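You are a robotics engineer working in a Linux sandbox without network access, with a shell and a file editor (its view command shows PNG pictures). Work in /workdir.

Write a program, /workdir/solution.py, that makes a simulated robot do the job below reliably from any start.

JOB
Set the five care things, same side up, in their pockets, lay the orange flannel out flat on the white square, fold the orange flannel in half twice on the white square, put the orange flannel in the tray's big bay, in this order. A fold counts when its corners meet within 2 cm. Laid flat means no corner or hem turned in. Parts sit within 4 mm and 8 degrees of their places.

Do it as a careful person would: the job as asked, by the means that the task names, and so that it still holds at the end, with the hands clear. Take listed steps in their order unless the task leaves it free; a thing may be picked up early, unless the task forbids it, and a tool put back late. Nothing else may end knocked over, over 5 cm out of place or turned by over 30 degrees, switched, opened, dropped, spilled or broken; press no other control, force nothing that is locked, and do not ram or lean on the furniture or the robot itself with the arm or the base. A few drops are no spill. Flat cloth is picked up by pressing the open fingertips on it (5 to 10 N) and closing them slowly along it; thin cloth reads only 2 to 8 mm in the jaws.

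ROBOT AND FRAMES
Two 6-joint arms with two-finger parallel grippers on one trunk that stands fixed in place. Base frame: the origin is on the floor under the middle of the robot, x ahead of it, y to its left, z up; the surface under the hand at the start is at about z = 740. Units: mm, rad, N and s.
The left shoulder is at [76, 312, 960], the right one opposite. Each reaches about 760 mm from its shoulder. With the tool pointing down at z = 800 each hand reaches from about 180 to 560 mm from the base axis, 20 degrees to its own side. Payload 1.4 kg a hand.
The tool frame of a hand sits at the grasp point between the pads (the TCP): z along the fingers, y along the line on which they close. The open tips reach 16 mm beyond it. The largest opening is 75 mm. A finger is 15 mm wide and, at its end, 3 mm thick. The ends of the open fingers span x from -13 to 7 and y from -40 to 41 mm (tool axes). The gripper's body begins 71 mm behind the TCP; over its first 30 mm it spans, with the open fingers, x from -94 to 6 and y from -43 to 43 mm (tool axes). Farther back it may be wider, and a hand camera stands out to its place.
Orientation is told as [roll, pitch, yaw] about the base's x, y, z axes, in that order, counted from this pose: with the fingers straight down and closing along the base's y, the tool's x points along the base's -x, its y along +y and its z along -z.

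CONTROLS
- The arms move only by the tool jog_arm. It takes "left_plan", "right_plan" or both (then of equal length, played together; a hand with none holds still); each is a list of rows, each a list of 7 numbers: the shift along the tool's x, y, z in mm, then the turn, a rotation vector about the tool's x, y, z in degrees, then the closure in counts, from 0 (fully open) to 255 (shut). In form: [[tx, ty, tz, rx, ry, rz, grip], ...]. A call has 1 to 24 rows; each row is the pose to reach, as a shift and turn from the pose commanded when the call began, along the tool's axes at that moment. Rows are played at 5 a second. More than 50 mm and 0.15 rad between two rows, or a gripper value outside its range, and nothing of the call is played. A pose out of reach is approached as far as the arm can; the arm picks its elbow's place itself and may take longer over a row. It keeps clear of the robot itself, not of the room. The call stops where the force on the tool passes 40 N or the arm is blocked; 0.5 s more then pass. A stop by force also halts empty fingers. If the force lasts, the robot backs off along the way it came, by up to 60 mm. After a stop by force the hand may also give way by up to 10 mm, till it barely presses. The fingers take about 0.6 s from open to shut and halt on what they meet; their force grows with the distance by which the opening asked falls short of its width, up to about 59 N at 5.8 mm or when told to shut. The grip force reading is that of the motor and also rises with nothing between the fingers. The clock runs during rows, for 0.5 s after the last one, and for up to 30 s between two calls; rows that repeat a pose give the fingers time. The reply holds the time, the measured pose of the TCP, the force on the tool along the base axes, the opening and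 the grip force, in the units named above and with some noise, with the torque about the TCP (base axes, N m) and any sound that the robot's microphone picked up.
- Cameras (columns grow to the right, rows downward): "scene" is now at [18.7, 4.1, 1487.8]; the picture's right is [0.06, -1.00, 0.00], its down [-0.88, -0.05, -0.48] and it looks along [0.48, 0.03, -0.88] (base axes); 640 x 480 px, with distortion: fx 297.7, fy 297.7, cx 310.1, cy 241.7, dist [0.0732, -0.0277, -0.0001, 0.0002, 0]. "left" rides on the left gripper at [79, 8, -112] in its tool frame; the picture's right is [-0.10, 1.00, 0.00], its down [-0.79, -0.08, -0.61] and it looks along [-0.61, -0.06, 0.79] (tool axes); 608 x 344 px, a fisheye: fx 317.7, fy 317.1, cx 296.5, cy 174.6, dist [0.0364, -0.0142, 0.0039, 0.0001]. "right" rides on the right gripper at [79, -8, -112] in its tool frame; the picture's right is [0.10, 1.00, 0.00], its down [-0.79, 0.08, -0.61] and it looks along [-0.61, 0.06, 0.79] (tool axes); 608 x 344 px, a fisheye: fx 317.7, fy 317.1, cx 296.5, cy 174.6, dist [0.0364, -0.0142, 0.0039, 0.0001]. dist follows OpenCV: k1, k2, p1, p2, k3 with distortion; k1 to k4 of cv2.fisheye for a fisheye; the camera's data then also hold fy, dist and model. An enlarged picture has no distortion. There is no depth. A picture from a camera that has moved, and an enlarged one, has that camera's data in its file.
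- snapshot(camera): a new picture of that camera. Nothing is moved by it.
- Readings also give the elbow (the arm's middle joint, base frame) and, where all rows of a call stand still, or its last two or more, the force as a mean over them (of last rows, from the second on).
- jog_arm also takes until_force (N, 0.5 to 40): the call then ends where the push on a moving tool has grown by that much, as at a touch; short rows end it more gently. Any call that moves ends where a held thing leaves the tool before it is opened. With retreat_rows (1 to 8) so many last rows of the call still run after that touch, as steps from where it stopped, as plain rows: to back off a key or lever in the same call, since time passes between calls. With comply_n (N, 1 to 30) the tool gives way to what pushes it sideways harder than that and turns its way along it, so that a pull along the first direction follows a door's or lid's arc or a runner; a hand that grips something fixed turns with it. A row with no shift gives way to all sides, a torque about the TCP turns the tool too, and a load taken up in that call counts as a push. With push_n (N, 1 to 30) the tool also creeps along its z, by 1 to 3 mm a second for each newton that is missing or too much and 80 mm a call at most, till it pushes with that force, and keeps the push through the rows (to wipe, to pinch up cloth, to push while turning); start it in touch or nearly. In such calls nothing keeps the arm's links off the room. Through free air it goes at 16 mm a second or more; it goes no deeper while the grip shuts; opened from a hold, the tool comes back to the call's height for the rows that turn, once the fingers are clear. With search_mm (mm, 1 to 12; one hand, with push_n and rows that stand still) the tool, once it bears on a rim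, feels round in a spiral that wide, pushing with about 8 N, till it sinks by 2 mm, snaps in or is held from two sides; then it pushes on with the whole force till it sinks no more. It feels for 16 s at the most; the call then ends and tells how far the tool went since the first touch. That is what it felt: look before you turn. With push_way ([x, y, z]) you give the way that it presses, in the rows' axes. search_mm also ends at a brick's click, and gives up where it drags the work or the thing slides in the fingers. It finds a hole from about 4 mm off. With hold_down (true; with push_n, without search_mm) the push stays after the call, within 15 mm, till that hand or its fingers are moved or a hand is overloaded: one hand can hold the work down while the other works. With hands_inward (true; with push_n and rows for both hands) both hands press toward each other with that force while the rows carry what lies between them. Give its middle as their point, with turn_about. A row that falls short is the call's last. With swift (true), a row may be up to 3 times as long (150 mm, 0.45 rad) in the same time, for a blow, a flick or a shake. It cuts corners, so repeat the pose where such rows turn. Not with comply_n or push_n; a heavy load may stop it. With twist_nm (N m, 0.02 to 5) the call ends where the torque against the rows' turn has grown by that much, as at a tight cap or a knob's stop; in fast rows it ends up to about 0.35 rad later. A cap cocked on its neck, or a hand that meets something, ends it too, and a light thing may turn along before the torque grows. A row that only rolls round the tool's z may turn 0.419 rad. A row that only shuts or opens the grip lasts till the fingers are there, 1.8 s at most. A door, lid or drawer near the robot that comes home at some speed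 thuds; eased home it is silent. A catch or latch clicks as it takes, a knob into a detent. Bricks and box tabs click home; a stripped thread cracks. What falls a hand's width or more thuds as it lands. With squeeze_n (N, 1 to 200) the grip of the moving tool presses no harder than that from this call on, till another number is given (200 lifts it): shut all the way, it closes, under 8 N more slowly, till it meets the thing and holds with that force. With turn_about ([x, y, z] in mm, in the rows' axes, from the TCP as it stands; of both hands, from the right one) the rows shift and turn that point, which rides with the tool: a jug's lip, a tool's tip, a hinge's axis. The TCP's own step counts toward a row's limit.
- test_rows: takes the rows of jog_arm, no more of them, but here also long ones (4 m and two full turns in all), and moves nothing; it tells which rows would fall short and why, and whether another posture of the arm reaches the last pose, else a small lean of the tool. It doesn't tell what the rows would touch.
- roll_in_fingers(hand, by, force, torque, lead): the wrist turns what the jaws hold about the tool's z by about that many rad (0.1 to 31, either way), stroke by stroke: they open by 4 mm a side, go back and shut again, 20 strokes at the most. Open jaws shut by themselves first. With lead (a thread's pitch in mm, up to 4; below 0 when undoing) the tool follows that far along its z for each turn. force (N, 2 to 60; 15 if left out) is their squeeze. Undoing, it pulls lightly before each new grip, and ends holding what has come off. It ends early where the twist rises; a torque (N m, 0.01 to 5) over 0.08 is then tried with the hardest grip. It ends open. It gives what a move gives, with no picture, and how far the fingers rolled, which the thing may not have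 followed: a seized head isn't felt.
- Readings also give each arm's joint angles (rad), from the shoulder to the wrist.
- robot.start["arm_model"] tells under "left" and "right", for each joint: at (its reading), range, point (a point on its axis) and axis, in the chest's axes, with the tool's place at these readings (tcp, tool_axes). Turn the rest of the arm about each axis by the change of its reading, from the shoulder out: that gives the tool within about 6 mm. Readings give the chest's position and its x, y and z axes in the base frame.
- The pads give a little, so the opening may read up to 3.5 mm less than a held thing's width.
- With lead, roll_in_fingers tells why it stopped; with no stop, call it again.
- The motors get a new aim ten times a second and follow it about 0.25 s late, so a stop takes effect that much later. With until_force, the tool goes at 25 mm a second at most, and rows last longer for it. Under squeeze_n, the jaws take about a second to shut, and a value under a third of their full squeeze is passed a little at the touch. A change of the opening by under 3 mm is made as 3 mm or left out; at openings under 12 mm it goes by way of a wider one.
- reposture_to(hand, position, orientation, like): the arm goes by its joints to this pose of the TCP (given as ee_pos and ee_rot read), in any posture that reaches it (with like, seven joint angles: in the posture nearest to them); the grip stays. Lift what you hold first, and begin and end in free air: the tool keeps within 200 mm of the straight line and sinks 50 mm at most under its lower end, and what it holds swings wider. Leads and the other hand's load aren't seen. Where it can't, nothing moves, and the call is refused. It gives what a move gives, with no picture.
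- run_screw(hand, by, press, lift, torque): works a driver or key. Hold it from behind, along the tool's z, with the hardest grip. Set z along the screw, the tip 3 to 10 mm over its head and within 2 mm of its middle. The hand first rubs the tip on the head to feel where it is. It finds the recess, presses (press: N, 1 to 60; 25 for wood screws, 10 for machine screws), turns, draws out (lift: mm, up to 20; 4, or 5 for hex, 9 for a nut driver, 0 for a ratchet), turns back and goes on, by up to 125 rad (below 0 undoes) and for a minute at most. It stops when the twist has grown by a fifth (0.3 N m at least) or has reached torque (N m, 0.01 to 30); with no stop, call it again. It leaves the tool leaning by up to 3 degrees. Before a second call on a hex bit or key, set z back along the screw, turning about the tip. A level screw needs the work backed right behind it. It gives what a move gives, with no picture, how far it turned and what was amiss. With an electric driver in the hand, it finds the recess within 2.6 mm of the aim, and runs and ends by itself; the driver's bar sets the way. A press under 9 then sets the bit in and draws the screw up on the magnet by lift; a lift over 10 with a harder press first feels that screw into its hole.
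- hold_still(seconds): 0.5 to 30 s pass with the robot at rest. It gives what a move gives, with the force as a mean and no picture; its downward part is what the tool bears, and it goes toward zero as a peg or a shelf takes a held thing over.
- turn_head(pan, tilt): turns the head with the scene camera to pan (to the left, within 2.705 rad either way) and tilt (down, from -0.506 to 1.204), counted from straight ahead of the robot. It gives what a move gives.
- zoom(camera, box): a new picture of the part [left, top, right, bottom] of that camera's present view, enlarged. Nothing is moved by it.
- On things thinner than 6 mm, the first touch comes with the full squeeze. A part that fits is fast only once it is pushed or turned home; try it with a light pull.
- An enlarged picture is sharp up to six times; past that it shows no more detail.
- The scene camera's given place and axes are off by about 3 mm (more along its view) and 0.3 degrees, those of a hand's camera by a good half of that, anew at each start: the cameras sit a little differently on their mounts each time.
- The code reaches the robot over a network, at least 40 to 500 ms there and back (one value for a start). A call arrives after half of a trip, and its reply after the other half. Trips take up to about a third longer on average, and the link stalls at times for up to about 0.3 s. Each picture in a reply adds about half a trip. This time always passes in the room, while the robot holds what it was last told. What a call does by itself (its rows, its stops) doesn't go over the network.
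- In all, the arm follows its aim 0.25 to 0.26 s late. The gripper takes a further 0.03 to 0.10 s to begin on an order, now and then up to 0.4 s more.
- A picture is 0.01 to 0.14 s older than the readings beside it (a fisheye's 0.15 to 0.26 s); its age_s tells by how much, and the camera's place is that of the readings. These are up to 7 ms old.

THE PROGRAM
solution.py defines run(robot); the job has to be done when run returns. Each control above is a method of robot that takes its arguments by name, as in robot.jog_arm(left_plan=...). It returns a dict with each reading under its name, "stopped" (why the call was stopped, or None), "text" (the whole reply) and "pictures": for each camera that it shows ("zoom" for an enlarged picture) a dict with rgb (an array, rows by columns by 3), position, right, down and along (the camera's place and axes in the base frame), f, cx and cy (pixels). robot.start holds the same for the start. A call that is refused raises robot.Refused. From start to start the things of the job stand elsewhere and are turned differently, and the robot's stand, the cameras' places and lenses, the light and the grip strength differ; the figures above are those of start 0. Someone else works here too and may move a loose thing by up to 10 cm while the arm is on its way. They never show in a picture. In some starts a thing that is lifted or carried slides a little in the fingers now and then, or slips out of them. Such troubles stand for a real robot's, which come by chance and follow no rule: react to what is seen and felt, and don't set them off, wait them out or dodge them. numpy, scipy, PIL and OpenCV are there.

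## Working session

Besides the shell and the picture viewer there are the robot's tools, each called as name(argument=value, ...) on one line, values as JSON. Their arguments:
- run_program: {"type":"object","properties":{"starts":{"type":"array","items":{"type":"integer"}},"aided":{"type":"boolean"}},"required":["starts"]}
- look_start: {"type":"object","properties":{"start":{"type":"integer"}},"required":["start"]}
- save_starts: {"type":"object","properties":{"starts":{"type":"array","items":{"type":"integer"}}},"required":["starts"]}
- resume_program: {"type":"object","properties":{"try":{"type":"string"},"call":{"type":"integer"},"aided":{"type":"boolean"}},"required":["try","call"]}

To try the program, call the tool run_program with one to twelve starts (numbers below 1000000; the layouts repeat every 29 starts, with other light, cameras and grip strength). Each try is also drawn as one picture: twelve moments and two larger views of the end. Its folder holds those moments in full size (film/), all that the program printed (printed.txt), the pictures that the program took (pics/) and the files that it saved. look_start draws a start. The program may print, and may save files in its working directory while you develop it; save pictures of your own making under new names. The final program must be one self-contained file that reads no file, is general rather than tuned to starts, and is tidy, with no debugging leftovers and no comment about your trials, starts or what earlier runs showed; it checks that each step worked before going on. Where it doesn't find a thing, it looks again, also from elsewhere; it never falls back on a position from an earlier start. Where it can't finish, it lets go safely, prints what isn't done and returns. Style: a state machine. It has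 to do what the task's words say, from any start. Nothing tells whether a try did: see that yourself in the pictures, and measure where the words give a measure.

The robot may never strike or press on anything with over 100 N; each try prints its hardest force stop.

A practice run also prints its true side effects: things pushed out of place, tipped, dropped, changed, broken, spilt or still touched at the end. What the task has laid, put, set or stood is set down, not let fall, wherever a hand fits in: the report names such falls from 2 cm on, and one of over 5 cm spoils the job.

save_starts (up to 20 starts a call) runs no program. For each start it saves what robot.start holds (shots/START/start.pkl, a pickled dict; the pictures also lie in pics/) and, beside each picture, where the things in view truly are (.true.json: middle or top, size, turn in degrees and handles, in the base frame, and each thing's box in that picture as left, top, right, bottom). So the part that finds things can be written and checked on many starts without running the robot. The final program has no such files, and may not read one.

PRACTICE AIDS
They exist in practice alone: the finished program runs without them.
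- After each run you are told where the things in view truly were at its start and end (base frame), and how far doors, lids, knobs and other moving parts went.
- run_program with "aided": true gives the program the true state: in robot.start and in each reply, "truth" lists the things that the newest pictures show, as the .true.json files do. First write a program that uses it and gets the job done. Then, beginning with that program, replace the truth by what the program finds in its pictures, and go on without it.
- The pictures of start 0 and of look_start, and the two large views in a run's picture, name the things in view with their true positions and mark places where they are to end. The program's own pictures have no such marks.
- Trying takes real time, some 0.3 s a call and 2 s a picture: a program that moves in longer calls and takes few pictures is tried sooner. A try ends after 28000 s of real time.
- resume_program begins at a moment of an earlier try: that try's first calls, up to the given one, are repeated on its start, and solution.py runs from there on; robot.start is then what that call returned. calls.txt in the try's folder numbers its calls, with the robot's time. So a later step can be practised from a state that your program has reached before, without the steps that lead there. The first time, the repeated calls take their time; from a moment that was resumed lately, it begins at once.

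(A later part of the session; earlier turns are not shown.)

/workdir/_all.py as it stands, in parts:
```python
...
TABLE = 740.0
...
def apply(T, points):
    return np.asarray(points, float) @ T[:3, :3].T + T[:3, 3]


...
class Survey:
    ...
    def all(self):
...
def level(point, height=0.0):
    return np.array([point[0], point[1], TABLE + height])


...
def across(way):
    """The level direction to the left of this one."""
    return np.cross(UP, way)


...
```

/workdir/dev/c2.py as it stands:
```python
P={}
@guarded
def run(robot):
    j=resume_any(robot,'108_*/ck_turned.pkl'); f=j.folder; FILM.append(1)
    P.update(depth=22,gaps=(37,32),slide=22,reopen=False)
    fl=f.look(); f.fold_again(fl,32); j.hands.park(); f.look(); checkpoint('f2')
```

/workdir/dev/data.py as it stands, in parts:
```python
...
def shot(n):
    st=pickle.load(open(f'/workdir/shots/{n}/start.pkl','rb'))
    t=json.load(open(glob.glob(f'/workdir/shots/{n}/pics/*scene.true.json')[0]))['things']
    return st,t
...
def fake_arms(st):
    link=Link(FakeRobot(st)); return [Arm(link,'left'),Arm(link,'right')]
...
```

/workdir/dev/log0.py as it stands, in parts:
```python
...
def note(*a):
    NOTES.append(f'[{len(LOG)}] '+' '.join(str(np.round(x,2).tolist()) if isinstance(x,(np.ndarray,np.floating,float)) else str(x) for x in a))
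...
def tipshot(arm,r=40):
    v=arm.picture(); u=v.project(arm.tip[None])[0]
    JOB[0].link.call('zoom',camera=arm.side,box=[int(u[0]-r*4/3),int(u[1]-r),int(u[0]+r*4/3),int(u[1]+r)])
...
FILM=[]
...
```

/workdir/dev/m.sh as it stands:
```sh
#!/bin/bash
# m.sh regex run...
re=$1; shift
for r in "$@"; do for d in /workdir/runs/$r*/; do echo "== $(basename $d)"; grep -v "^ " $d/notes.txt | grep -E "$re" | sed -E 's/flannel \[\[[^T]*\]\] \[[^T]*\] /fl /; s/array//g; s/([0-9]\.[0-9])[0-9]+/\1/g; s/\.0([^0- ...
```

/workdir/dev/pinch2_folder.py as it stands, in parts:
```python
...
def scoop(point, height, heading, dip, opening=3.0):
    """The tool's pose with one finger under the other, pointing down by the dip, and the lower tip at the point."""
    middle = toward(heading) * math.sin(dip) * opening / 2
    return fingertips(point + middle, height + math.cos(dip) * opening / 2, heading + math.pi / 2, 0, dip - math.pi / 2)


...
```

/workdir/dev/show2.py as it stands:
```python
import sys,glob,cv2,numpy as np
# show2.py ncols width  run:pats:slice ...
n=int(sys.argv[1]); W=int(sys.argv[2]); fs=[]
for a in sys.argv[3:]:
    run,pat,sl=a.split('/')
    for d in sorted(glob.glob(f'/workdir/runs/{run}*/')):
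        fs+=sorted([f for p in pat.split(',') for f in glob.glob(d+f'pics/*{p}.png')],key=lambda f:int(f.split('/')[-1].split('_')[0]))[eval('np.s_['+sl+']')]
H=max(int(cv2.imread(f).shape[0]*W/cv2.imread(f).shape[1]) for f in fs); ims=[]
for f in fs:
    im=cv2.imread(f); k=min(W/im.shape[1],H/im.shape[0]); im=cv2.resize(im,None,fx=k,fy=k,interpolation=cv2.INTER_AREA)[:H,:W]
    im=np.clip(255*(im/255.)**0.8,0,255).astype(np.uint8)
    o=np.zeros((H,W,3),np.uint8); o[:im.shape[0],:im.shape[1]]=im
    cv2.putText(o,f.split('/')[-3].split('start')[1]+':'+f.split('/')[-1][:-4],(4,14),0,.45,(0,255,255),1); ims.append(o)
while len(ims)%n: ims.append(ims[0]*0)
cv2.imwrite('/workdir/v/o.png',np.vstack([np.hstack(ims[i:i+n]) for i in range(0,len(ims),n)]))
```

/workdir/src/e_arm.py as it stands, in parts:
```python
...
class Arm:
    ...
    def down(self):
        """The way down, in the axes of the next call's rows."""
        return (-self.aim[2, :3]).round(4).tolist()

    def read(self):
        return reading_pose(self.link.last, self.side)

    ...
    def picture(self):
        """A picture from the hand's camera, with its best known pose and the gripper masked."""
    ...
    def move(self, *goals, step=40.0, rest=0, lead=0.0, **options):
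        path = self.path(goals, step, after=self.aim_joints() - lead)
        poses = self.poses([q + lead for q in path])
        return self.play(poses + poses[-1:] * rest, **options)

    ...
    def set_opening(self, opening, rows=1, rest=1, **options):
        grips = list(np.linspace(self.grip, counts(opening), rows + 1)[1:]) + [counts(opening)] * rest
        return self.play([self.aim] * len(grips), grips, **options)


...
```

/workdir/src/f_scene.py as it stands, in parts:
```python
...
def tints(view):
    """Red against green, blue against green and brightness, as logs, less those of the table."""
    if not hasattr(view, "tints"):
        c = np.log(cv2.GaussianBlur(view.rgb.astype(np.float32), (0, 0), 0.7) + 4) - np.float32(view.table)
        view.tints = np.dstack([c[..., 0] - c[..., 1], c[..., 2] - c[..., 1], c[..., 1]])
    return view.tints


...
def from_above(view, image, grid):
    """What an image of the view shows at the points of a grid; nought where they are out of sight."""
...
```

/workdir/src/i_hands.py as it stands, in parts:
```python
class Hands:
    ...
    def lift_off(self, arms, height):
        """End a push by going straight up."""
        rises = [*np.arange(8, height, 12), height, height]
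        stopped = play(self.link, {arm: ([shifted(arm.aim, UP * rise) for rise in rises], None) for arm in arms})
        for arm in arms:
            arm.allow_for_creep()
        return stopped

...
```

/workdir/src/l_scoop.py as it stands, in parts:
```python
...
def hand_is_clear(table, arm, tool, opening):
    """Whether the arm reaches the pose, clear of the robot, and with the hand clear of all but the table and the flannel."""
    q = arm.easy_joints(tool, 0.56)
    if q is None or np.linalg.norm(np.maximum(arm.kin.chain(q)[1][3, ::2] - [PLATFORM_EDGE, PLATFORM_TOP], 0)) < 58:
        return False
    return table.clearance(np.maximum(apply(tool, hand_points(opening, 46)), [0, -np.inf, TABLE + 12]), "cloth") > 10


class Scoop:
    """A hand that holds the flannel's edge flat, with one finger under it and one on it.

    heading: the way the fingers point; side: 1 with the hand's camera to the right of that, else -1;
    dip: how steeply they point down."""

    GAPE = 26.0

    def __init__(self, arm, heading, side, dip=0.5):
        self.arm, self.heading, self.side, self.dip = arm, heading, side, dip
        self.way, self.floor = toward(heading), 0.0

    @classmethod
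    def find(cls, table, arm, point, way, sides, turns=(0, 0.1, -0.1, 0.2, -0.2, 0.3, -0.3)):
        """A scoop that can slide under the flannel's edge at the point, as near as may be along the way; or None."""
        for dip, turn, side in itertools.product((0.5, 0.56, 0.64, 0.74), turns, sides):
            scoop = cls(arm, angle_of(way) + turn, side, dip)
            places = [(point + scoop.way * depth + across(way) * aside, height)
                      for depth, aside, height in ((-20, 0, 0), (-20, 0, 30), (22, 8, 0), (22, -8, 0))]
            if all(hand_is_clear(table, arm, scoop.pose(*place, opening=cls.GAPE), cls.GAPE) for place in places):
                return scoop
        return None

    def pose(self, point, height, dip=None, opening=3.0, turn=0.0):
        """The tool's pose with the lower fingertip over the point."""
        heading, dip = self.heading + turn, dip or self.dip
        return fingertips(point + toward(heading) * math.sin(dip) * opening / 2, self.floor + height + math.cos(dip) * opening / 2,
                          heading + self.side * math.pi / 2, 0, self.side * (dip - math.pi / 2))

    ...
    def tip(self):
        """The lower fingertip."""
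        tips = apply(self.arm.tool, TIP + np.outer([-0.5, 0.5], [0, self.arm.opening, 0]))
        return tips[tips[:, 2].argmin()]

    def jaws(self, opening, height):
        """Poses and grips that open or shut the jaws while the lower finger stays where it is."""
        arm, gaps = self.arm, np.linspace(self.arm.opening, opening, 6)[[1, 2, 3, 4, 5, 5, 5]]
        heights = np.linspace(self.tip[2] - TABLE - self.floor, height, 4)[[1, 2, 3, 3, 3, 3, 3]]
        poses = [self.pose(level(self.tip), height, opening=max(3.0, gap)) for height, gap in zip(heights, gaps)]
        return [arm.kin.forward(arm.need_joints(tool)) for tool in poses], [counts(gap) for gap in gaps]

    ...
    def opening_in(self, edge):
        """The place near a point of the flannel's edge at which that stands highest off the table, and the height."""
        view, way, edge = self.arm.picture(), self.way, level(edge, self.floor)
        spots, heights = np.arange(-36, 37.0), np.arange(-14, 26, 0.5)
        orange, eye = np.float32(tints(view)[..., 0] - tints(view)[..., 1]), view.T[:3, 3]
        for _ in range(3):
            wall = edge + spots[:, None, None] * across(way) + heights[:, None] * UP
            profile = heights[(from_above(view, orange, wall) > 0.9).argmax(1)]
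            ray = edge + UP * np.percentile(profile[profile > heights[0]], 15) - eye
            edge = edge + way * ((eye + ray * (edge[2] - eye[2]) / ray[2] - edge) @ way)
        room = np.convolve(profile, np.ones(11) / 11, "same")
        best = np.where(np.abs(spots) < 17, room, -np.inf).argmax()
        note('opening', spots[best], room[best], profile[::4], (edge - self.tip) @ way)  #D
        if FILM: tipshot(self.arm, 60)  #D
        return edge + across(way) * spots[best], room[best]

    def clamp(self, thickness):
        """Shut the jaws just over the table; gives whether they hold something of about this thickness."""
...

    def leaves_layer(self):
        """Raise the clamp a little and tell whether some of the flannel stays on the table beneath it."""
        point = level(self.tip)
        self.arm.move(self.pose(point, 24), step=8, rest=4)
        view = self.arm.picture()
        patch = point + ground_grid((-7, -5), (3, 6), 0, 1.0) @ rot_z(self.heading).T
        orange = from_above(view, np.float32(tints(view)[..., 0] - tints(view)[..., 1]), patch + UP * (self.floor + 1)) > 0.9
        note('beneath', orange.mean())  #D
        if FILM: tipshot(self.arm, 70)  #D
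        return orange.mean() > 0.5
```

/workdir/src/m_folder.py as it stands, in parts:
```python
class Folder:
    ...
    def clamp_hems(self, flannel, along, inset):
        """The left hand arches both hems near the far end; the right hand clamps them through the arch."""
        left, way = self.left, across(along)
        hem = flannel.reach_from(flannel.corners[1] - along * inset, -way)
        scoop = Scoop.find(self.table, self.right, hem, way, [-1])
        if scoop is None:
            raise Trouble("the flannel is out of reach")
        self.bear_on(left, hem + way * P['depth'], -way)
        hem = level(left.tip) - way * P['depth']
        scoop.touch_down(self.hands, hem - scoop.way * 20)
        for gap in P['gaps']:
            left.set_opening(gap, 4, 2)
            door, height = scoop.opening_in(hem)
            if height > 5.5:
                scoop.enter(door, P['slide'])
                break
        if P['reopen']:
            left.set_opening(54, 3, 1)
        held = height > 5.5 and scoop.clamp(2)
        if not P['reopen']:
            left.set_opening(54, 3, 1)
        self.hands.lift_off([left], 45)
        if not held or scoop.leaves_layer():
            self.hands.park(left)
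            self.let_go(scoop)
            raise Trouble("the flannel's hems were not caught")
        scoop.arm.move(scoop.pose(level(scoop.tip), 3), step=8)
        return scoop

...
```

```bash
cd /workdir; grep -n -A32 'def fold_again' dev/tent_folder.py | grep -v '#D' | cut -c1-170 | head -60; echo ------; grep -n 'def \|"""' dev/zip_folder.py | tail -22 | cut -c1-190
```

```text
275:    def fold_again(self, flannel):
276-        """Clamp the doubled flannel at both ends of its middle line, lift it and lay it down doubled again."""
277-        left, right, corners = self.left, self.right, flannel.corners
278-        along = unit(corners[1:3].sum(0) - corners[[0, 3]].sum(0))
279-        way = across(along)
280-        hem = flannel.reach_from(corners[:2].mean(0) + along * self.NOSE, -way)
281-        crease = flannel.reach_from(corners[2:].mean(0) + along * self.NOSE, way)
282-        scoops = [Scoop(right, angle_of(way), -1), Scoop(left, angle_of(-way), 1)]
283-        left.grip = counts(72)
284-        self.hands.press({left: fingertips(hem + way * 38, 0, angle_of(-way), 0.75)}, 6)
285-        shove = level(left.tip) - (hem + way * 38)
286-        hem, crease = hem + shove, crease + shove
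287-        scoops[0].touch_down(self.hands, hem - way * 18, 30)
288-        left.set_opening(57, 4, 2)
289-        door, height = scoops[0].opening_in(hem)
290-        hem = hem + way * ((door - hem) @ way)
291-        scoops[0].slide(door - way * 8, door + way * 14)
292-        left.set_opening(67, 3, 1)
293-        scoops[0].slide(hem + way * 23)
294-        scoops[0].clamp(2, 2)
295-        self.hands.lift_off([left], 20)
296-        scoops[1].touch_down(self.hands, crease - way * -18, 24)
297-        scoops[1].slide(crease - way * 26)
298-        scoops[1].clamp(2, 2)
299-        tips = [scoop.tip for scoop in scoops]
301-        middle, span = level((tips[0] + tips[1]) / 2), unit(level(tips[1]) - level(tips[0])) * (np.linalg.norm(tips[1] - tips[0]) + 7)
302-        end = middle - along * 55
303-
304-        def station(point, height):
305-            dip = Scoop.DIP - 0.35 * min(1.0, height / 60)
306-            return {scoop.arm: scoop.flattest(point + span * scoop.arm.sign / 2, height, dip) for scoop in scoops}
307-
------
71:        """Draw a corner at either side toward its place on the square: those that have to lead."""
83:    def stretch(self, flannel):
84:        """Draw apart the two corners between which there is most slack."""
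96:    def side_corners(self, arm, near, far):
97:        """Where the hand's camera sees the two corners at its side of the flannel."""
105:    def pinch_ridge(self, corners, yaw, tilts):
106:        """Pinch the flannel up at both ends of its middle line, and check that its halves are even."""
129:    def check_hold(self, *arms):
134:    def ridge_end(self, arm, middle, span, yaw, height, tilt, lean=0.0):
135:        """A hand's pose at its end of the ridge, leaning outward as far as its reach demands."""
140:    def move_ridge(self, stations, step, rest):
146:    def fold_once(self, flannel):
147:        """Lift the flannel by both ends of its middle line and lay it down doubled, the crease toward the robot.
148:        The left hand keeps its hold, with one finger under the crease."""
168:    def work_jaws(self, arm, point, height, heading, dips, opening, rows=5):
169:        """Open or shut the jaws, going from one dip to another, while the lower fingertip stays where it is."""
174:    def hem(self, flannel):
175:        """The right and the left corner of the doubled flannel's hems."""
183:    def fold_again(self):
184:        """Slide the left hand's lower finger along under the strip's end, clamp it there and turn it over like a page."""
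200:    def turn_page(self):
211:        def station(s):
```

```bash
cd /workdir; dev/m.sh 'pinched|\] g |hang|TRUE2|shut|\] up|eased' 109 110 111 112 113 114 115 116 117 118 119 120 121 | cut -c1-120; python3 - <<'E'
import pickle,glob,numpy as np
for n in range(109,122):
  for d in sorted(glob.glob(f'/workdir/runs/{n}*/')):
    st,LOG,_=pickle.load(open(d+'log.pkl','rb')); out=[]
    for nm,k,r in LOG:
        if 'left_ee_pos' in r:
            t=tuple((r[s+'_opening'],round(r[s+'_grasp_force'])) if r[s+'_opening']<9 else None for s in ('left','right'))
            if any(t) and (not out or [x and x[0] for x in out[-1]]!=[x and x[0] for x in t]): out.append(t)
    print(n,str(out).replace('None','-').replace(' ',''))
E
sed -n '/^@guarded/,$p' runs/121*/solution.py | tail -32 | cut -c1-220
```

```text
== 109_start4
[10] g 44.2 [6,7,7,8] -0 11.2
[12] g 28.6 [13,15,16,16] -0 12.1
[16] g 19 [17,19,19,19] -0 12.6 stopped in row 5 (left hand): the held thing left the tool; the commanded pose is now th
[18] g 13.3 [17,22,20,19] -0 3.5
[22] g 3.1 [16,26,22,20] -0 3.6
[26] up 3.1 [16,28,28,26]
== 110_start6
[10] g 43.2 [7,7,10,10] -0 12.6
[12] g 30.6 [15,15,18,17] 0 14.2
[16] g 18.4 [19,20,22,20] -0 13.9 stopped in row 5 (left hand): the held thing left the tool; the commanded pose is now 
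[18] g 12.2 [20,23,22,20] 0 3.7
[22] g 4.1 [21,31,26,21] 0 6.1
[26] up 3.7 [23,34,34,23]
== 111_start4
[10] g 51.7 [3,5,2,3] 0 23.9 stopped in row 2 (left hand): the held thing left the tool; the commanded pose is now the m
[12] g 29.2 [15,17,13,14] 0 7
[16] g 18.4 [19,22,17,16] -0 6.4
[18] g 13.3 [19,25,18,16] -0 6.3
[22] g 6.8 [19,28,19,17] -0 5.9
[26] up 6.1 [19,30,26,23]
== 112_start6
[10] g 43.2 [7,8,9,9] 0 25.2 stopped in row 5 (left hand): the held thing left the tool; the commanded pose is now the m
[12] g 28.2 [16,17,18,18] -0 8.9
[16] g 18 [19,22,23,21] 0 6.6
[18] g 12.9 [20,24,24,22] -0 5.7
[22] g 4.1 [22,30,26,23] 0 8
[26] up 3.7 [24,35,32,23]
== 113_start4
[9] g 21.1 [19,24,27,19] -0.3 13
[13] eased 20.7 [19,25,27,19] 1 4.1
[17] shut 3.4 [19,26,35,19] 1.1 3.3
[21] up 3.4 [20,32,38,22] 21.8 -1.8
[24] hang [-118,-95,-94,-113] 3.4
[34] fl 132 TRUE2 max 29 rel [-27,-10] [-20,9] [-4,6] at [446,60,741]
== 114_start15
[11] g 21.1 [20,26,26,21] 0.8 15.1 stopped in row 3 (left hand): the held thing left the tool; the commanded pose is now
[15] eased 20.7 [19,25,26,21] 2.9 -0.9
[19] shut 2.7 [15,26,41,20] 3.7 -0.1
[23] up 2.7 [22,33,46,25] 28 -1.6
[26] hang [-117,-85,-86,-110] 2.7
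[36] fl 132 TRUE2 max 38 rel [-36,-12] [-31,-7] [-7,-4] at [451,59,741]
== 115_start4
[13] g 44 0 2 2 [6,24,25,5] [4,22,30,5] [-127,-124,132,128]
[28] g 44 6 3.1 3.1 [28,27,17,16] [27,27,22,21] [-124,-118,115,133]
[43] g 44 -6 4.1 3.7 [19,20,15,16] [21,23,21,21] [-111,-106,116,136]
[60] g 51 0 3.1 3.1 [17,18,18,10] [23,24,27,14] [-107,-105,113,133]
[75] g 51 6 4.4 4.1 [19,20,35,16] [26,25,41,20] [-106,-102,110,140]
[90] g 51 -6 3.1 3.1 [22,24,18,12] [29,31,21,16] [-102,-102,100,145]
== 116_start15
[11] g 44 0 2 2 [6,21,20,5] [4,20,25,5] [-140,-129,128,122]
[26] g 44 6 4.8 3.4 [17,13,17,20] [17,12,23,27] [-142,-114,107,118]
[41] g 44 -6 3.7 2 [3,10,10,2] [-1,6,13,2] [-142,-119,106,113]
[56] g 51 0 8.8 8.5 [19,12,16,20] [18,13,21,26] [-145,-112,100,115]
[73] g 51 6 2.4 2.4 [18,31,14,11] [14,29,18,11] [-146,-117,92,103]
[90] g 51 -6 2.4 2.4 [16,19,19,9] [10,21,18,8] [-137,-91,93,111]
== 117_start13
[8] pinched 6.3
[12] g 50 6.3 2.7 [9,14,14,7] [36,37,22,11]
[16] hang [-119,-118,-108,-120] 2.7
[26] fl 123 TRUE2 max 16 rel [-1,1] [-6,5] [1,16] at [449,105,743]
== 118_start13
[8] pinched 7.4
[12] g 56 10 7.4 5.9 [20,27,40,26] [20,27,41,25]
[14] hang [-89,-81,-62,-93] 5.9
[24] fl 130 TRUE2 max 76 rel [-40,65] [-25,-2] [4,10] at [422,55,741]
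== 119_start13
[8] pinched 2.1
[12] g 50 26 2.1 2.1 [6,25,23,6] [6,27,21,4]
[14] hang [-145,-107,-107,-146] 2.1
[24] fl 128 TRUE2 max 223 rel [-3,48] [-5,50] [-64,214] at [438,51,742]
== 120_start13
[8] pinched 3.4
[12] g 56 26 3.4 3.2 [24,29,34,26] [21,26,36,24]
[14] hang [-108,-103,-72,-106] 3.2
[24] fl 127 TRUE2 max 30 rel [-7,0] [-26,-10] [-2,8] at [436,90,741]
== 121_start13
[8] pinched 3
[12] g 52 0 3 3 [12,21,17,15] [12,22,16,13]
[14] hang [-125,-109,-105,-122] 3.0
[24] fl 124 TRUE2 max 27 rel [-26,-4] [-10,-14] [1,1] at [449,106,741]
109 [((3.1,50),-)]
110 [((4.1,14),-),((3.7,12),-)]
111 [((6.8,51),-),((6.1,47),-)]
112 [((4.1,14),-),((3.7,13),-)]
113 [((3.4,11),-)]
114 [((2.7,56),-),((3.1,56),-)]
115 [((2.0,34),-),((3.1,32),-),((4.1,18),-),((3.7,16),-),((3.4,33),-),((4.1,6),-),((3.1,51),-),((4.4,10),-),((4.1,9),-),((3.1,51),-)]
116 [((2.0,57),-),((4.8,6),-),((3.4,56),-),((3.7,6),-),((2.0,56),-),((8.8,28),-),((8.5,26),-),((2.4,34),-)]
117 [((6.3,23),-),((2.7,56),-),((2.5,56),-)]
118 [((7.4,51),-),((5.9,42),-),((6.3,44),-),((6.1,43),-)]
119 [((2.1,44),-)]
120 [((3.4,56),-),((3.2,56),-),((3.4,56),-)]
121 [((3.0,26),-)]
@guarded
def run(robot):
    j=resume_any(robot,'062_*/ck_f1.pkl'); f=j.folder; H=j.hands; arm=H.left
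    gape,off=[(56,10),(50,26),(56,26),(52,0),(50,10),(56,10),(52,26)][variant(118)]
    fl=f.look(); c=fl.corners; yaw=angle_of(c[2:].sum(0)-c[:2].sum(0))-math.pi/2; way=toward(yaw)
    arm.grip=counts(gape); T=fingertips(fl.middle+way*off,0,yaw)
    b=gather(f,arm,T,way,12)
    d=lambda:((own()-b)@across(way)*[1,1,-1,-1]).round()
    o=arm.opening; d1=d(); note('at',((b-arm.tip)@across(way)).round(),((b-arm.tip)@way).round()); arm.picture()
    H.lift_off([arm],25); note('g',gape,off,o,arm.opening,d1,d())
    f.double({arm: (0.0, 0.0)}, yaw, f.crease - f.place[:3, 1] * 15, yaw_of(f.place) - math.pi / 2, f.place[:3, 0]); f.look()
```

```bash
cd /workdir; dev/m.sh 'opening|clamped|slid' 091 092 093 096 097 098 101 102 104 108_start6 108_start15 122 | cut -c1-150; for r in 101 102 104; do sed -n '/^@guarded/,$p' runs/$r*/solution.py | tail -14 | cut -c1-200; done; ls runs/10[12]*/pics runs/09[123]*/pics | tr '\n' ' ' | sed 's/[0-9]*_[a-z]*.json//g'
```

```text
== 091_start15
[10] opening 12 10.9 [-0.5,-0.5,-0.5,0.5,1,2.5,5.5,6,6,6.5,7.5,9.5,13,10,5,2,2,1.5,2]
[13] slid 6.2 -2.2 -0.7 [-0.6,-6.1,6.3]
[17] slid 6.2 -2.2 1.8 [-2.3,-4.7,3.7]
[20] clamped 2.4
[27] slid -6.7 0.1 -1 [-0.5,4.9,5]
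[28] clamped 2
== 092_start4
[10] opening 14 10.1 [0,0,0.5,0,1,3,4,4,3.5,4,5,7.5,11.5,11,7,4,2,1.5,1.5]
[13] slid 13.1 -0.5 1.9 [-1.4,-2.1,2.7]
[17] slid 13.1 0.3 2.2 [-1.9,-4,4]
[20] clamped 2.4
[27] slid -2 -1.1 -2.1 [1.4,0.7,-1.2]
[28] clamped 2
== 093_start13
[10] opening 12 9.6 [0,0,0,0,0,1.5,3,2.5,3,3.5,5,8,12,9,4,2,1.5,1.5,1]
[13] slid 4.8 -0.9 0.1 [-0.7,-5.4,5.3]
[17] slid 4.8 -0.7 3.1 [-3.1,-4.9,3.8]
[20] clamped 2.7
[27] slid 0.4 -2 -2.6 [1.4,3.9,1]
[28] clamped 2.5
== 096_start15
[23] opening 16 3 [-1.5,-1.5,-0.5,0,0,1,1.5,1.5,2,2.5,2.5,2.5,3,3,3,3.5,3.5,3.5,3.5]
[26] slid -5.8 0.4 -3.5 [2.9,4.6,2.5]
[30] clamped 0
== 097_start15
[23] opening 4 2.5 [-3,-2.5,-2,-1,-0.5,0,0.5,1.5,2,2.5,2.5,2.5,2.5,2.5,2.5,3,3,3,3.5]
[26] slid -2.7 0.2 -3.5 [3.2,4.2,2.4]
[30] clamped 1.7
== 098_start4
[23] opening -2 3.8 [-1,-0.5,0,0,0.5,1.5,2,3,4,4,3.5,3,2,1.5,1.5,1.5,1.5,1.5,1.5]
[26] slid -1 -0 -4.3 [2.3,2.7,0.8]
[30] clamped 2
== 101_start15
[27] opening -3 8.4 [-1.5,-1,0,0.5,1,2,4,6.5,10,8,6.5,4,4,3.5,3,3,3.5,4.5,4.5]
[31] opening -4 9.3 [-1.5,-1,-0.5,0,1,2,3.5,7.5,13,7,4,3.5,3,2.5,2.5,4,4.5,4.5,4.5]
[35] opening -2 7.2 [-2,-1,-0.5,0.5,1.5,2.5,4,6,7.5,7.5,6,5,4.5,4.5,4.5,4.5,4.5,5,5]
[39] opening -3 9.5 [0,-2,-1.5,-0.5,0.5,1.5,3,6.5,13,9,5.5,4.5,4,3,3,3.5,4,4.5,4.5]
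== 102_start4
[27] opening -9 4.8 [-1,-1,-0.5,0,1.5,3,5,5.5,3.5,2,1,0.5,0,0.5,0.5,0.5,0.5,0.5,0.5]
[31] opening -9 6.4 [2.5,-2,-1.5,-1,0,2,7.5,7.5,3.5,1,0.5,0.5,0,0,0,0,0,0,0.5]
[35] opening 9 1 [-0.5,-0.5,0,0,0.5,0.5,1,1,1,1,1,1,1,1,1,1.5,1.5,1,1]
[39] opening -10 7.5 [0,-1.5,-1,0,1,4,8,8.5,4.5,2,0.5,0,0.5,0.5,0.5,0.5,0.5,0.5,0.5]
== 104_start15
[28] opening -1 6.9 [-1.5,-3,-2.5,-2,-1.5,-1,0,3,7,8.5,4.5,2.5,2,2,1.5,1.5,1.5,1.5,1.5]
[31] slid -5.5 0 -3.6 [2.8,3.9,1.9]
[35] clamped 2.7
== 108_start6
[242] opening -4 11.4 [-14,-14,3.5,4,4.5,6,8,10.5,13,10.5,7,5,4,3,1.5,1,0.5,0,-1]
[245] slid 3.6 -4.8 -5.3 [-1.9,-10.8,4.7]
[249] clamped 3.1
[255] slid -0 -1 -3.2 [2,5.2,1.9]
[256] clamped 2.4
== 108_start15
[426] opening 7 10.1 [-0.5,0.5,1,1.5,3.5,5.5,8,9,8.5,9,9.5,10.5,10.5,5.5,2.5,0.5,-0.5,-1,-1.5]
[429] slid 3.7 -0.4 -0.1 [-1.4,-5.7,5.1]
[433] clamped 3.7
[440] slid -5.5 -2.1 -0.7 [1.3,4.7,2]
[441] clamped 2
== 122_start6
[15] opening -2 11.6 [-14,9.5,2.5,3,3.5,4.5,7,10,12.5,12,9.5,7,5,3.5,2,1,0,-1,-1.5]
[18] slid 3.3 -1.8 -6 [-2.3,-8.1,4.6]
[22] clamped 1.7
    along = unit(corners[1:3].sum(0) - corners[[0, 3]].sum(0)); way = across(along)
    hem = fl.reach_from(corners[3] + along * 38, way)
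    right.grip = counts(56); T=fingertips(hem - way * 30, 0, angle_of(way), 0.65)
    tq=lambda: float(np.array(H.link.last['right_ft_torque'])@way)
    H.travel({right:shifted(T,UP*30)},4); H.sight(right,right.picture(),rough=True); t0=tq()
    push=H.press({right:T},14,12); note('tq',t0,tq(),right.tool[2,1])
    for i in range(2):
        r=np.clip((tq()-0.05)/7,-.04,.04)
        right.play([nudged(right.aim,[0,0,0,*(way*r)],right.tip)]*3); note('r',r,right.tool[2,1],tq(),right.force)
    hem=hem+level(right.tip)-(hem-way*30)
    S=Scoop(left, angle_of(-way), 1); S.touch_down(H, hem + way * 20, 28)
    for g in (45,37,56,42):
        right.set_opening(g,4,2); S.opening_in(hem); note('tq',tq(),right.force,right.opening)

    along = unit(corners[1:3].sum(0) - corners[[0, 3]].sum(0)); way = across(along)
    hem = fl.reach_from(corners[3] + along * 38, way)
    right.grip = counts(56); T=fingertips(hem - way * 30, 0, angle_of(way), 0.65)
    tq=lambda: float(np.array(H.link.last['right_ft_torque'])@way)
    H.travel({right:shifted(T,UP*30)},4); H.sight(right,right.picture(),rough=True); t0=tq()
    push=H.press({right:T},14,12); note('tq',t0,tq(),right.tool[2,1])
    for i in range(2):
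        r=np.clip((tq()-0.05)/7,-.04,.04)
        right.play([nudged(right.aim,[0,0,0,*(way*r)],right.tip)]*3); note('r',r,right.tool[2,1],tq(),right.force)
    hem=hem+level(right.tip)-(hem-way*30)
    S=Scoop(left, angle_of(-way), 1); S.touch_down(H, hem + way * 20, 28)
    for g in (45,37,56,42):
        right.set_opening(g,4,2); S.opening_in(hem); note('tq',tq(),right.force,right.opening)

@guarded
def run(robot):
    j=resume_any(robot,'095_*/ck_f1.pkl'); f=j.folder
    f.turn_strip(f.look()); fl=f.look(); checkpoint('turned'); FILM.append(1); f.fold_again(fl); f.look(); checkpoint('f2')

runs/091_start15/pics:  114_zoom.png  115_scene.png  116_zoom.png  125_right.png  126_right.png  127_zoom.png  129_right.png  130_zoom.png  134_right.png  135_zoom.png  137_right.png  138_zoom.png  146_scene.png  149_scene.png  150_right.png  151_zoom.png  154_scene.png  162_scene.png  163_zoom.png  runs/092_start4/pics:  116_zoom.png  117_scene.png  118_zoom.png  127_right.png  128_right.png  129_zoom.png  131_right.png  132_zoom.png  136_right.png  137_zoom.png  139_right.png  140_zoom.png  148_scene.png  151_scene.png  152_right.png  153_zoom.png  156_scene.png  164_scene.png  165_zoom.png  runs/093_start13/pics:  113_zoom.png  114_scene.png  115_zoom.png  124_right.png  125_right.png  126_zoom.png  128_right.png  130_zoom.png  133_right.png  134_zoom.png  136_right.png  137_zoom.png  145_scene.png  148_scene.png  149_right.png  150_zoom.png  153_scene.png  162_scene.png  163_zoom.png  runs/101_start15/pics:  107_zoom.png  108_scene.png  109_zoom.png  125_scene.png  126_zoom.png  129_right.png  139_left.png  140_left.png  141_zoom.png  143_left.png  144_left.png  145_zoom.png  148_left.png  149_left.png  150_zoom.png  152_left.png  153_left.png  154_zoom.png  runs/102_start4/pics: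  102_zoom.png  103_scene.png  104_zoom.png  120_scene.png  121_zoom.png  124_right.png  134_left.png  135_left.png  136_zoom.png  138_left.png  139_left.png  140_zoom.png  142_left.png  143_left.png  144_zoom.png  146_left.png  147_left.png  148_zoom.png 
```

```bash
cd /workdir; python3 - <<'E'
import re
def sub(f,a,b):
    s=open(f).read(); assert a in s,(f,a); open(f,'w').write(s.replace(a,b,1))
f='src/l_scoop.py'
sub(f,'''    dip: how steeply they point down."""

    GAPE = 26.0

    def __init__(self, arm, heading, side, dip=0.5):''','''    dip: how steeply they point down with the jaws open. As the jaws shut, they must point down more."""

    GAPE = 58.0

    def __init__(self, arm, heading, side, dip):''')
sub(f,'(0.5, 0.56, 0.64, 0.74), turns','(0.33, 0.38, 0.45, 0.53, 0.62), turns')
sub(f,'''            places = [(point + scoop.way * depth + across(way) * aside, height)
                      for depth, aside, height in ((-20, 0, 0), (-20, 0, 30), (22, 8, 0), (22, -8, 0))]
            if all(hand_is_clear(table, arm, scoop.pose(*place, opening=cls.GAPE), cls.GAPE) for place in places):''','''            places = ((-20, 0, 0, cls.GAPE), (-20, 0, 30, cls.GAPE), (22, 8, 0, cls.GAPE), (22, -8, 0, cls.GAPE), (22, 0, 2, 3))
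            if all(hand_is_clear(table, arm, scoop.pose(point + scoop.way * depth + across(way) * aside, height, opening=opening), opening)
                   for depth, aside, height, opening in places):''')
sub(f,'''dip or self.dip
''','''dip or self.dip + 0.18 * (1 - opening / self.GAPE)
''')
sub(f,'''np.linspace(self.arm.opening, opening, 6)[[1, 2, 3, 4, 5, 5, 5]]
        heights = np.linspace(self.tip[2] - TABLE - self.floor, height, 4)[[1, 2, 3, 3, 3, 3, 3]]
''','''np.linspace(self.arm.opening, opening, 9)[[1, 2, 3, 4, 5, 6, 7, 8, 8, 8]]
        heights = np.linspace(self.tip[2] - TABLE - self.floor, height, 4)[[1, 2] + [3] * 8]
''')
s=open(f).read(); i=s.index('    def leaves_layer')
s=s[:i]+'''    def leaves_layer(self):
        """Whether some of the flannel hangs or lies beneath the raised clamp."""
        view = self.arm.picture()
        patch = apply(view.tool, [[[6, self.side * below, z] for below in range(7, 13)] for z in range(4, 15)])
        orange = from_above(view, np.float32(tints(view)[..., 0] - tints(view)[..., 1]), patch) > 0.9
        note('beneath', orange.mean(), self.arm.opening, (patch[0, -1] - patch[0, 0])[2])  #D
        if FILM: tipshot(self.arm, 70)  #D
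        return orange.mean() > 0.3
'''
open(f,'w').write(s)
sub(f,'np.abs(spots) < 17','np.abs(spots) < 13')
f='src/m_folder.py'
sub(f,'''        if P['reopen']:
            left.set_opening(54, 3, 1)
        held = height > 5.5 and scoop.clamp(2)
        if not P['reopen']:
            left.set_opening(54, 3, 1)
        self.hands.lift_off([left], 45)
''','''        left.set_opening(P['reopen'], 3, 1)
        if FILM: tipshot(scoop.arm, 60)  #D
        held = height > 5.5 and scoop.clamp(2)
        left.set_opening(56, 3, 1)
        self.hands.lift_off([left], 45)
        scoop.arm.move(scoop.pose(level(scoop.tip), 26), step=8, rest=4)
''')
E
sed -i "s/P.update.*/P.update(depth=30,gaps=(43,36),slide=21,reopen=49)/; s/fold_again(fl,32)/fold_again(fl,37)/" dev/c2.py
dev/mk.sh dev/log0.py src/z_main.py dev/c2.py; grep -n -A8 'def from_above' src/f_scene.py
python3 - <<'E'
exec(open('/workdir/dev/data.py').read())
st,t=shot(6); L,R=fake_arms(st)
for a,h,s in ((R,math.pi/2,-1),(L,-math.pi/2,1)):
    S=Scoop(a,h,s,0.33); T=S.pose(np.array([400,100,0.]),0); print(T[:3,:3].round(2), (apply(T,[6,s*12,10])-apply(T,[6,s*7,10])).round(1))
E
```

```text
35:def from_above(view, image, grid):
36-    """What an image of the view shows at the points of a grid; nought where they are out of sight."""
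37-    pixels = view.project(grid)
38-    seen = view.inside(pixels, 0) & ((grid - view.T[:3, 3]) @ view.T[:3, 2] > 0)
39-    values = sample(image, pixels)
40-    values[~seen] = 0
41-    return values
42-
43-
[[-1.    0.    0.  ]
 [ 0.    0.48  0.88]
 [ 0.    0.88 -0.48]] [ 0.  -2.4 -4.4]
[[-1.    0.    0.  ]
 [ 0.    0.48 -0.88]
 [ 0.   -0.88 -0.48]] [ 0.   2.4 -4.4]
```

resume_program(try="108_start6", call=229, aided=true)

```text
start 6: the program ran to its end; ended at 617 s after 62 calls; force stops 0; side effects: none; picture: runs/125_start6/film.png
truly, at the start (base frame, mm): wooden care tray middle [347.0, -151.0, 751.0], turned 83.0 degrees; small wax tin middle [298.0, 447.0, 753.0], turned -70.0 degrees; crepe eraser middle [304.0, -412.0, 754.0], turned 3.0 degrees; small wax tin middle [663.0, -275.0, 753.0], turned 16.0 degrees; cream jar middle [620.0, 274.0, 764.0], turned -89.0 degrees; welt brush middle [548.0, 495.0, 758.0], turned -154.0 degrees; orange flannel middle [491.0, 185.0, 749.0], its own corners [[398.0, 99.0, 741.0], [533.0, 30.0, 743.0], [588.0, 272.0, 741.0], [446.0, 336.0, 741.0]], 57% lying open; white square top [347.0, 180.0, 740.0], turned -90.0 degrees; tray's big bay top [339.0, -217.0, 745.0], turned 83.0 degrees
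truly, at the end (base frame, mm): wooden care tray middle [347.0, -151.0, 751.0], turned 83.0 degrees; small wax tin middle [286.0, -78.0, 762.0], turned -161.0 degrees; crepe eraser middle [294.0, -11.0, 763.0], turned 83.0 degrees; small wax tin middle [423.0, -93.0, 762.0], turned 43.0 degrees; cream jar middle [355.0, -87.0, 773.0], turned -138.0 degrees; welt brush middle [405.0, -24.0, 767.0], turned -96.0 degrees; orange flannel middle [320.0, 194.0, 747.0], its own corners [[257.0, 142.0, 741.0], [264.0, 129.0, 742.0], [274.0, 126.0, 744.0], [283.0, 130.0, 756.0]], 26% lying open; white square top [347.0, 180.0, 740.0], turned -90.0 degrees; tray's big bay top [339.0, -217.0, 745.0], turned 83.0 degrees
```

```bash
cd /workdir; dev/m.sh '.' 125; python3 dev/show2.py 4 400 125/zoom/2:
```

```text
== 125_start6
[0] resumed 108_start6/ck_turned.pkl 0.0
[2] fl 180 TRUE1 gaps [3,-6] [2,-1] at [[248,146,741],[507,154,741]]
[5] sight left [0.1,-1.8,1.2] [0.3,0.1,0.2] 0.7 312
[7] pressed (([-0.3 ,0.2,2.6]),([-0.8,0.2,1.6 ]))
[8] pressed (([-0,-0,2.4]),([-1.9,0.9,4.5]))
[10] level 0 -0.2 [-0.1,3.9,16.5] [-0.6,0.2,0.3]
[11] level -0 0.2 [-4.9,2.8,14.4] [0.2,0.1,0.4]
[14] pressed (([-2,-0,3.8]),([-2.4,-2.1,2.7 ]))
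[16] opening -6 8.8 [-14,-14,2,2,3,4,6.5,10,9,5.5,4,3,2.5,2,1,0.5,-0.5,-1,-1.5] 17.8
[19] slid 3.8 -0 -1.6 [-1.8,-3.5,3.1]
[22] slid 3.8 -3.2 -2.2 [-2.2,-9.1,4.8]
[29] shut right 2.4 51.7
[33] beneath 0 2.4 -4.2
[39] fl 177 TRUE1 gaps [8,-12] [6,6] at [[260,142,741],[507,158,745]]
[41] pressed (([-1.4,-0.7,0.5]),([-2.5,-0.2,2.5]))
[42] slid 0.3 -1.8 -1.7 [1.5,4.8,2.3]
[46] shut left 2.4 53.7
[49] fl 178 TRUE1 gaps [8,-11] [6,8] at [[261,141,741],[511,163,745]]
[49] flaps 120.7 13.4 [[52,-2],[5,20]] true [[-211,-14],[-203,-26],[47,2],[40,-6]]
[49] page right 0.2 0 0
[49] page right 0.1 0.2 0
[49] page left 0 0.2 0
[49] page left 0.2 1 0.1
[53] held [0.5,-6.1,-2.7] [-1.8,5.9,-3.4] [0.1,2.8,15.4] [2.3,-3.5,12.5]
[54] snap TRUE2 max 69 rel [8,-12] [26,-13] [54,10] at [257,142,741]
[62] fl 126 TRUE2 max 32 rel [7,-13] [17,-16] [26,-12] at [257,142,741]
[62] checkpoint f2 62
```

View /workdir/v/o.png

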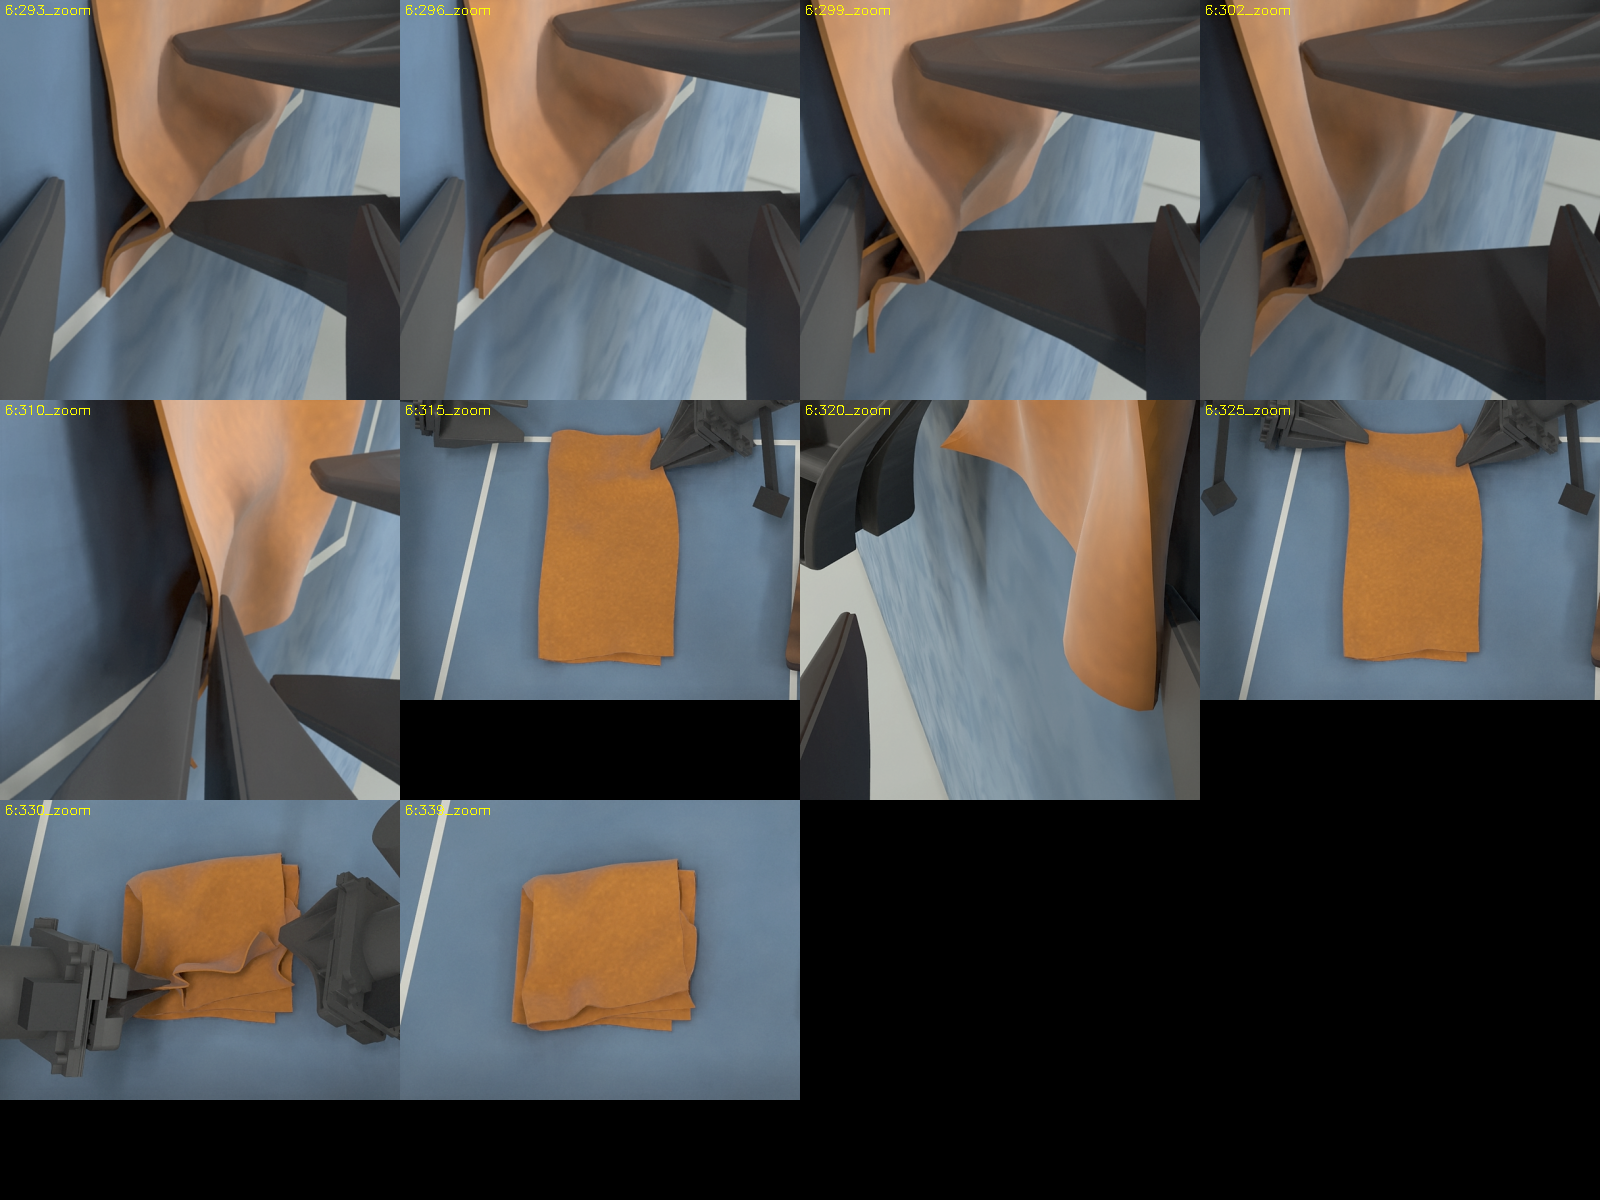

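```bash
cd /workdir; cat > dev/tr.py <<'E'
import pickle,sys,glob,numpy as np
np.set_printoptions(suppress=True,linewidth=200)
st,LOG,_=pickle.load(open(glob.glob(f'/workdir/runs/{sys.argv[1]}*/')[0]+'log.pkl','rb')); old={}
from scipy.spatial.transform import Rotation as Ro
a,b=(int(x) for x in sys.argv[2:4]) if len(sys.argv)>3 else (0,9999)
for i,(n,k,r) in enumerate(LOG,1):
    if not a<=i<=b: continue
    if 'left_ee_pos' in r and len(sys.argv)>4:
        for s in ('left','right'):
            if s+'_plan' in k and s[0] in sys.argv[4]:
                R=Ro.from_euler('xyz',r[s+'_ee_rot']).as_matrix()@np.diag([-1,1,-1.]); t=np.array(r[s+'_ee_pos'])+R@[3,0,16]; tips=[t+R[:,1]*g*r[s+'_opening']/2 for g in (-1,1)]
                print(i,s[0],min(tips,key=lambda p:p[2]).round(),round(r[s+'_opening']),np.round(r[s+'_contact_force']),'dip',round(float(np.arcsin(-R[2,2])),2))
    if r.get('pictures') and r.get('truth'):
        for x in r['truth']:
            v=np.round(x['own_corners']).astype(int).tolist() if 'own_corners' in x else np.round(x['centre']).astype(int).tolist() if 'centre' in x else None
            key=x['name']+('' if 'tin' not in x['name'] else str(np.round(np.array(v[:2])/40)))
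            if old.get(key,v if 'orange' not in key else 0)!=v: print(i,x['name'][-7:],v)
            old[key]=v
E
python3 dev/tr.py 125 0 99 r
```

```text
1 flannel [[248, 146, 741], [251, 140, 743], [509, 153, 743], [507, 154, 741]]
12 r [489.  93. 831.] 58 [-2. -1. -0.] dip 0.39
13 r [468. 130. 760.] 58 [-2. -1.  1.] dip 0.35
14 r [465. 130. 752.] 58 [-3. -3.  3.] dip 0.33
16 flannel [[258, 143, 741], [261, 136, 743], [507, 150, 742], [505, 151, 741]]
19 r [470. 145. 752.] 58 [-2. -3.  3.] dip 0.33
22 r [467. 166. 753.] 58 [-2. -8.  4.] dip 0.32
23 flannel [[258, 143, 741], [262, 136, 743], [506, 153, 748], [501, 152, 741]]
24 flannel [[258, 143, 741], [262, 136, 743], [507, 153, 750], [501, 152, 741]]
26 flannel [[258, 143, 741], [262, 136, 743], [509, 152, 744], [500, 153, 741]]
27 flannel [[258, 143, 741], [262, 136, 743], [508, 152, 744], [500, 153, 741]]
28 r [466. 170. 755.] 6 [-4. -4.  2.] dip 0.47
29 r [466. 171. 757.] 2 [2. 1. 2.] dip 0.46
32 r [465. 171. 773.] 2 [-1. -1. -1.] dip 0.49
33 flannel [[259, 142, 741], [268, 130, 743], [517, 165, 766], [508, 156, 758]]
35 flannel [[259, 142, 741], [268, 130, 743], [517, 165, 766], [508, 156, 759]]
36 r [464. 172. 757.] 2 [-2. -1.  2.] dip 0.49
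38 flannel [[260, 142, 741], [268, 130, 743], [513, 164, 760], [507, 158, 745]]
48 flannel [[261, 141, 741], [269, 130, 743], [517, 171, 755], [511, 163, 745]]
50 r [409. 167. 816.] 2 [ 3.  2. -1.] dip 0.47
51 r [335. 154. 799.] 2 [-0.  1.  2.] dip 0.5
52 r [314. 153. 769.] 2 [-1. -1.  3.] dip 0.53
53 r [315. 149. 769.] 2 [-1.  3.  2.] dip 0.52
54 t brush [405, -24, 767]
54 flannel [[257, 142, 741], [265, 130, 743], [283, 129, 751], [311, 152, 782]]
55 r [320. 103. 793.] 22 [ 0.  1. -1.] dip 0.55
56 r [ 343. -510.  887.] 22 [-0. -0. -1.] dip 1.32
57 r [ 217. -578.  930.] 22 [ 0.  0. -1.] dip 1.51
61 flannel [[257, 142, 741], [264, 129, 742], [274, 126, 744], [283, 130, 756]]
```

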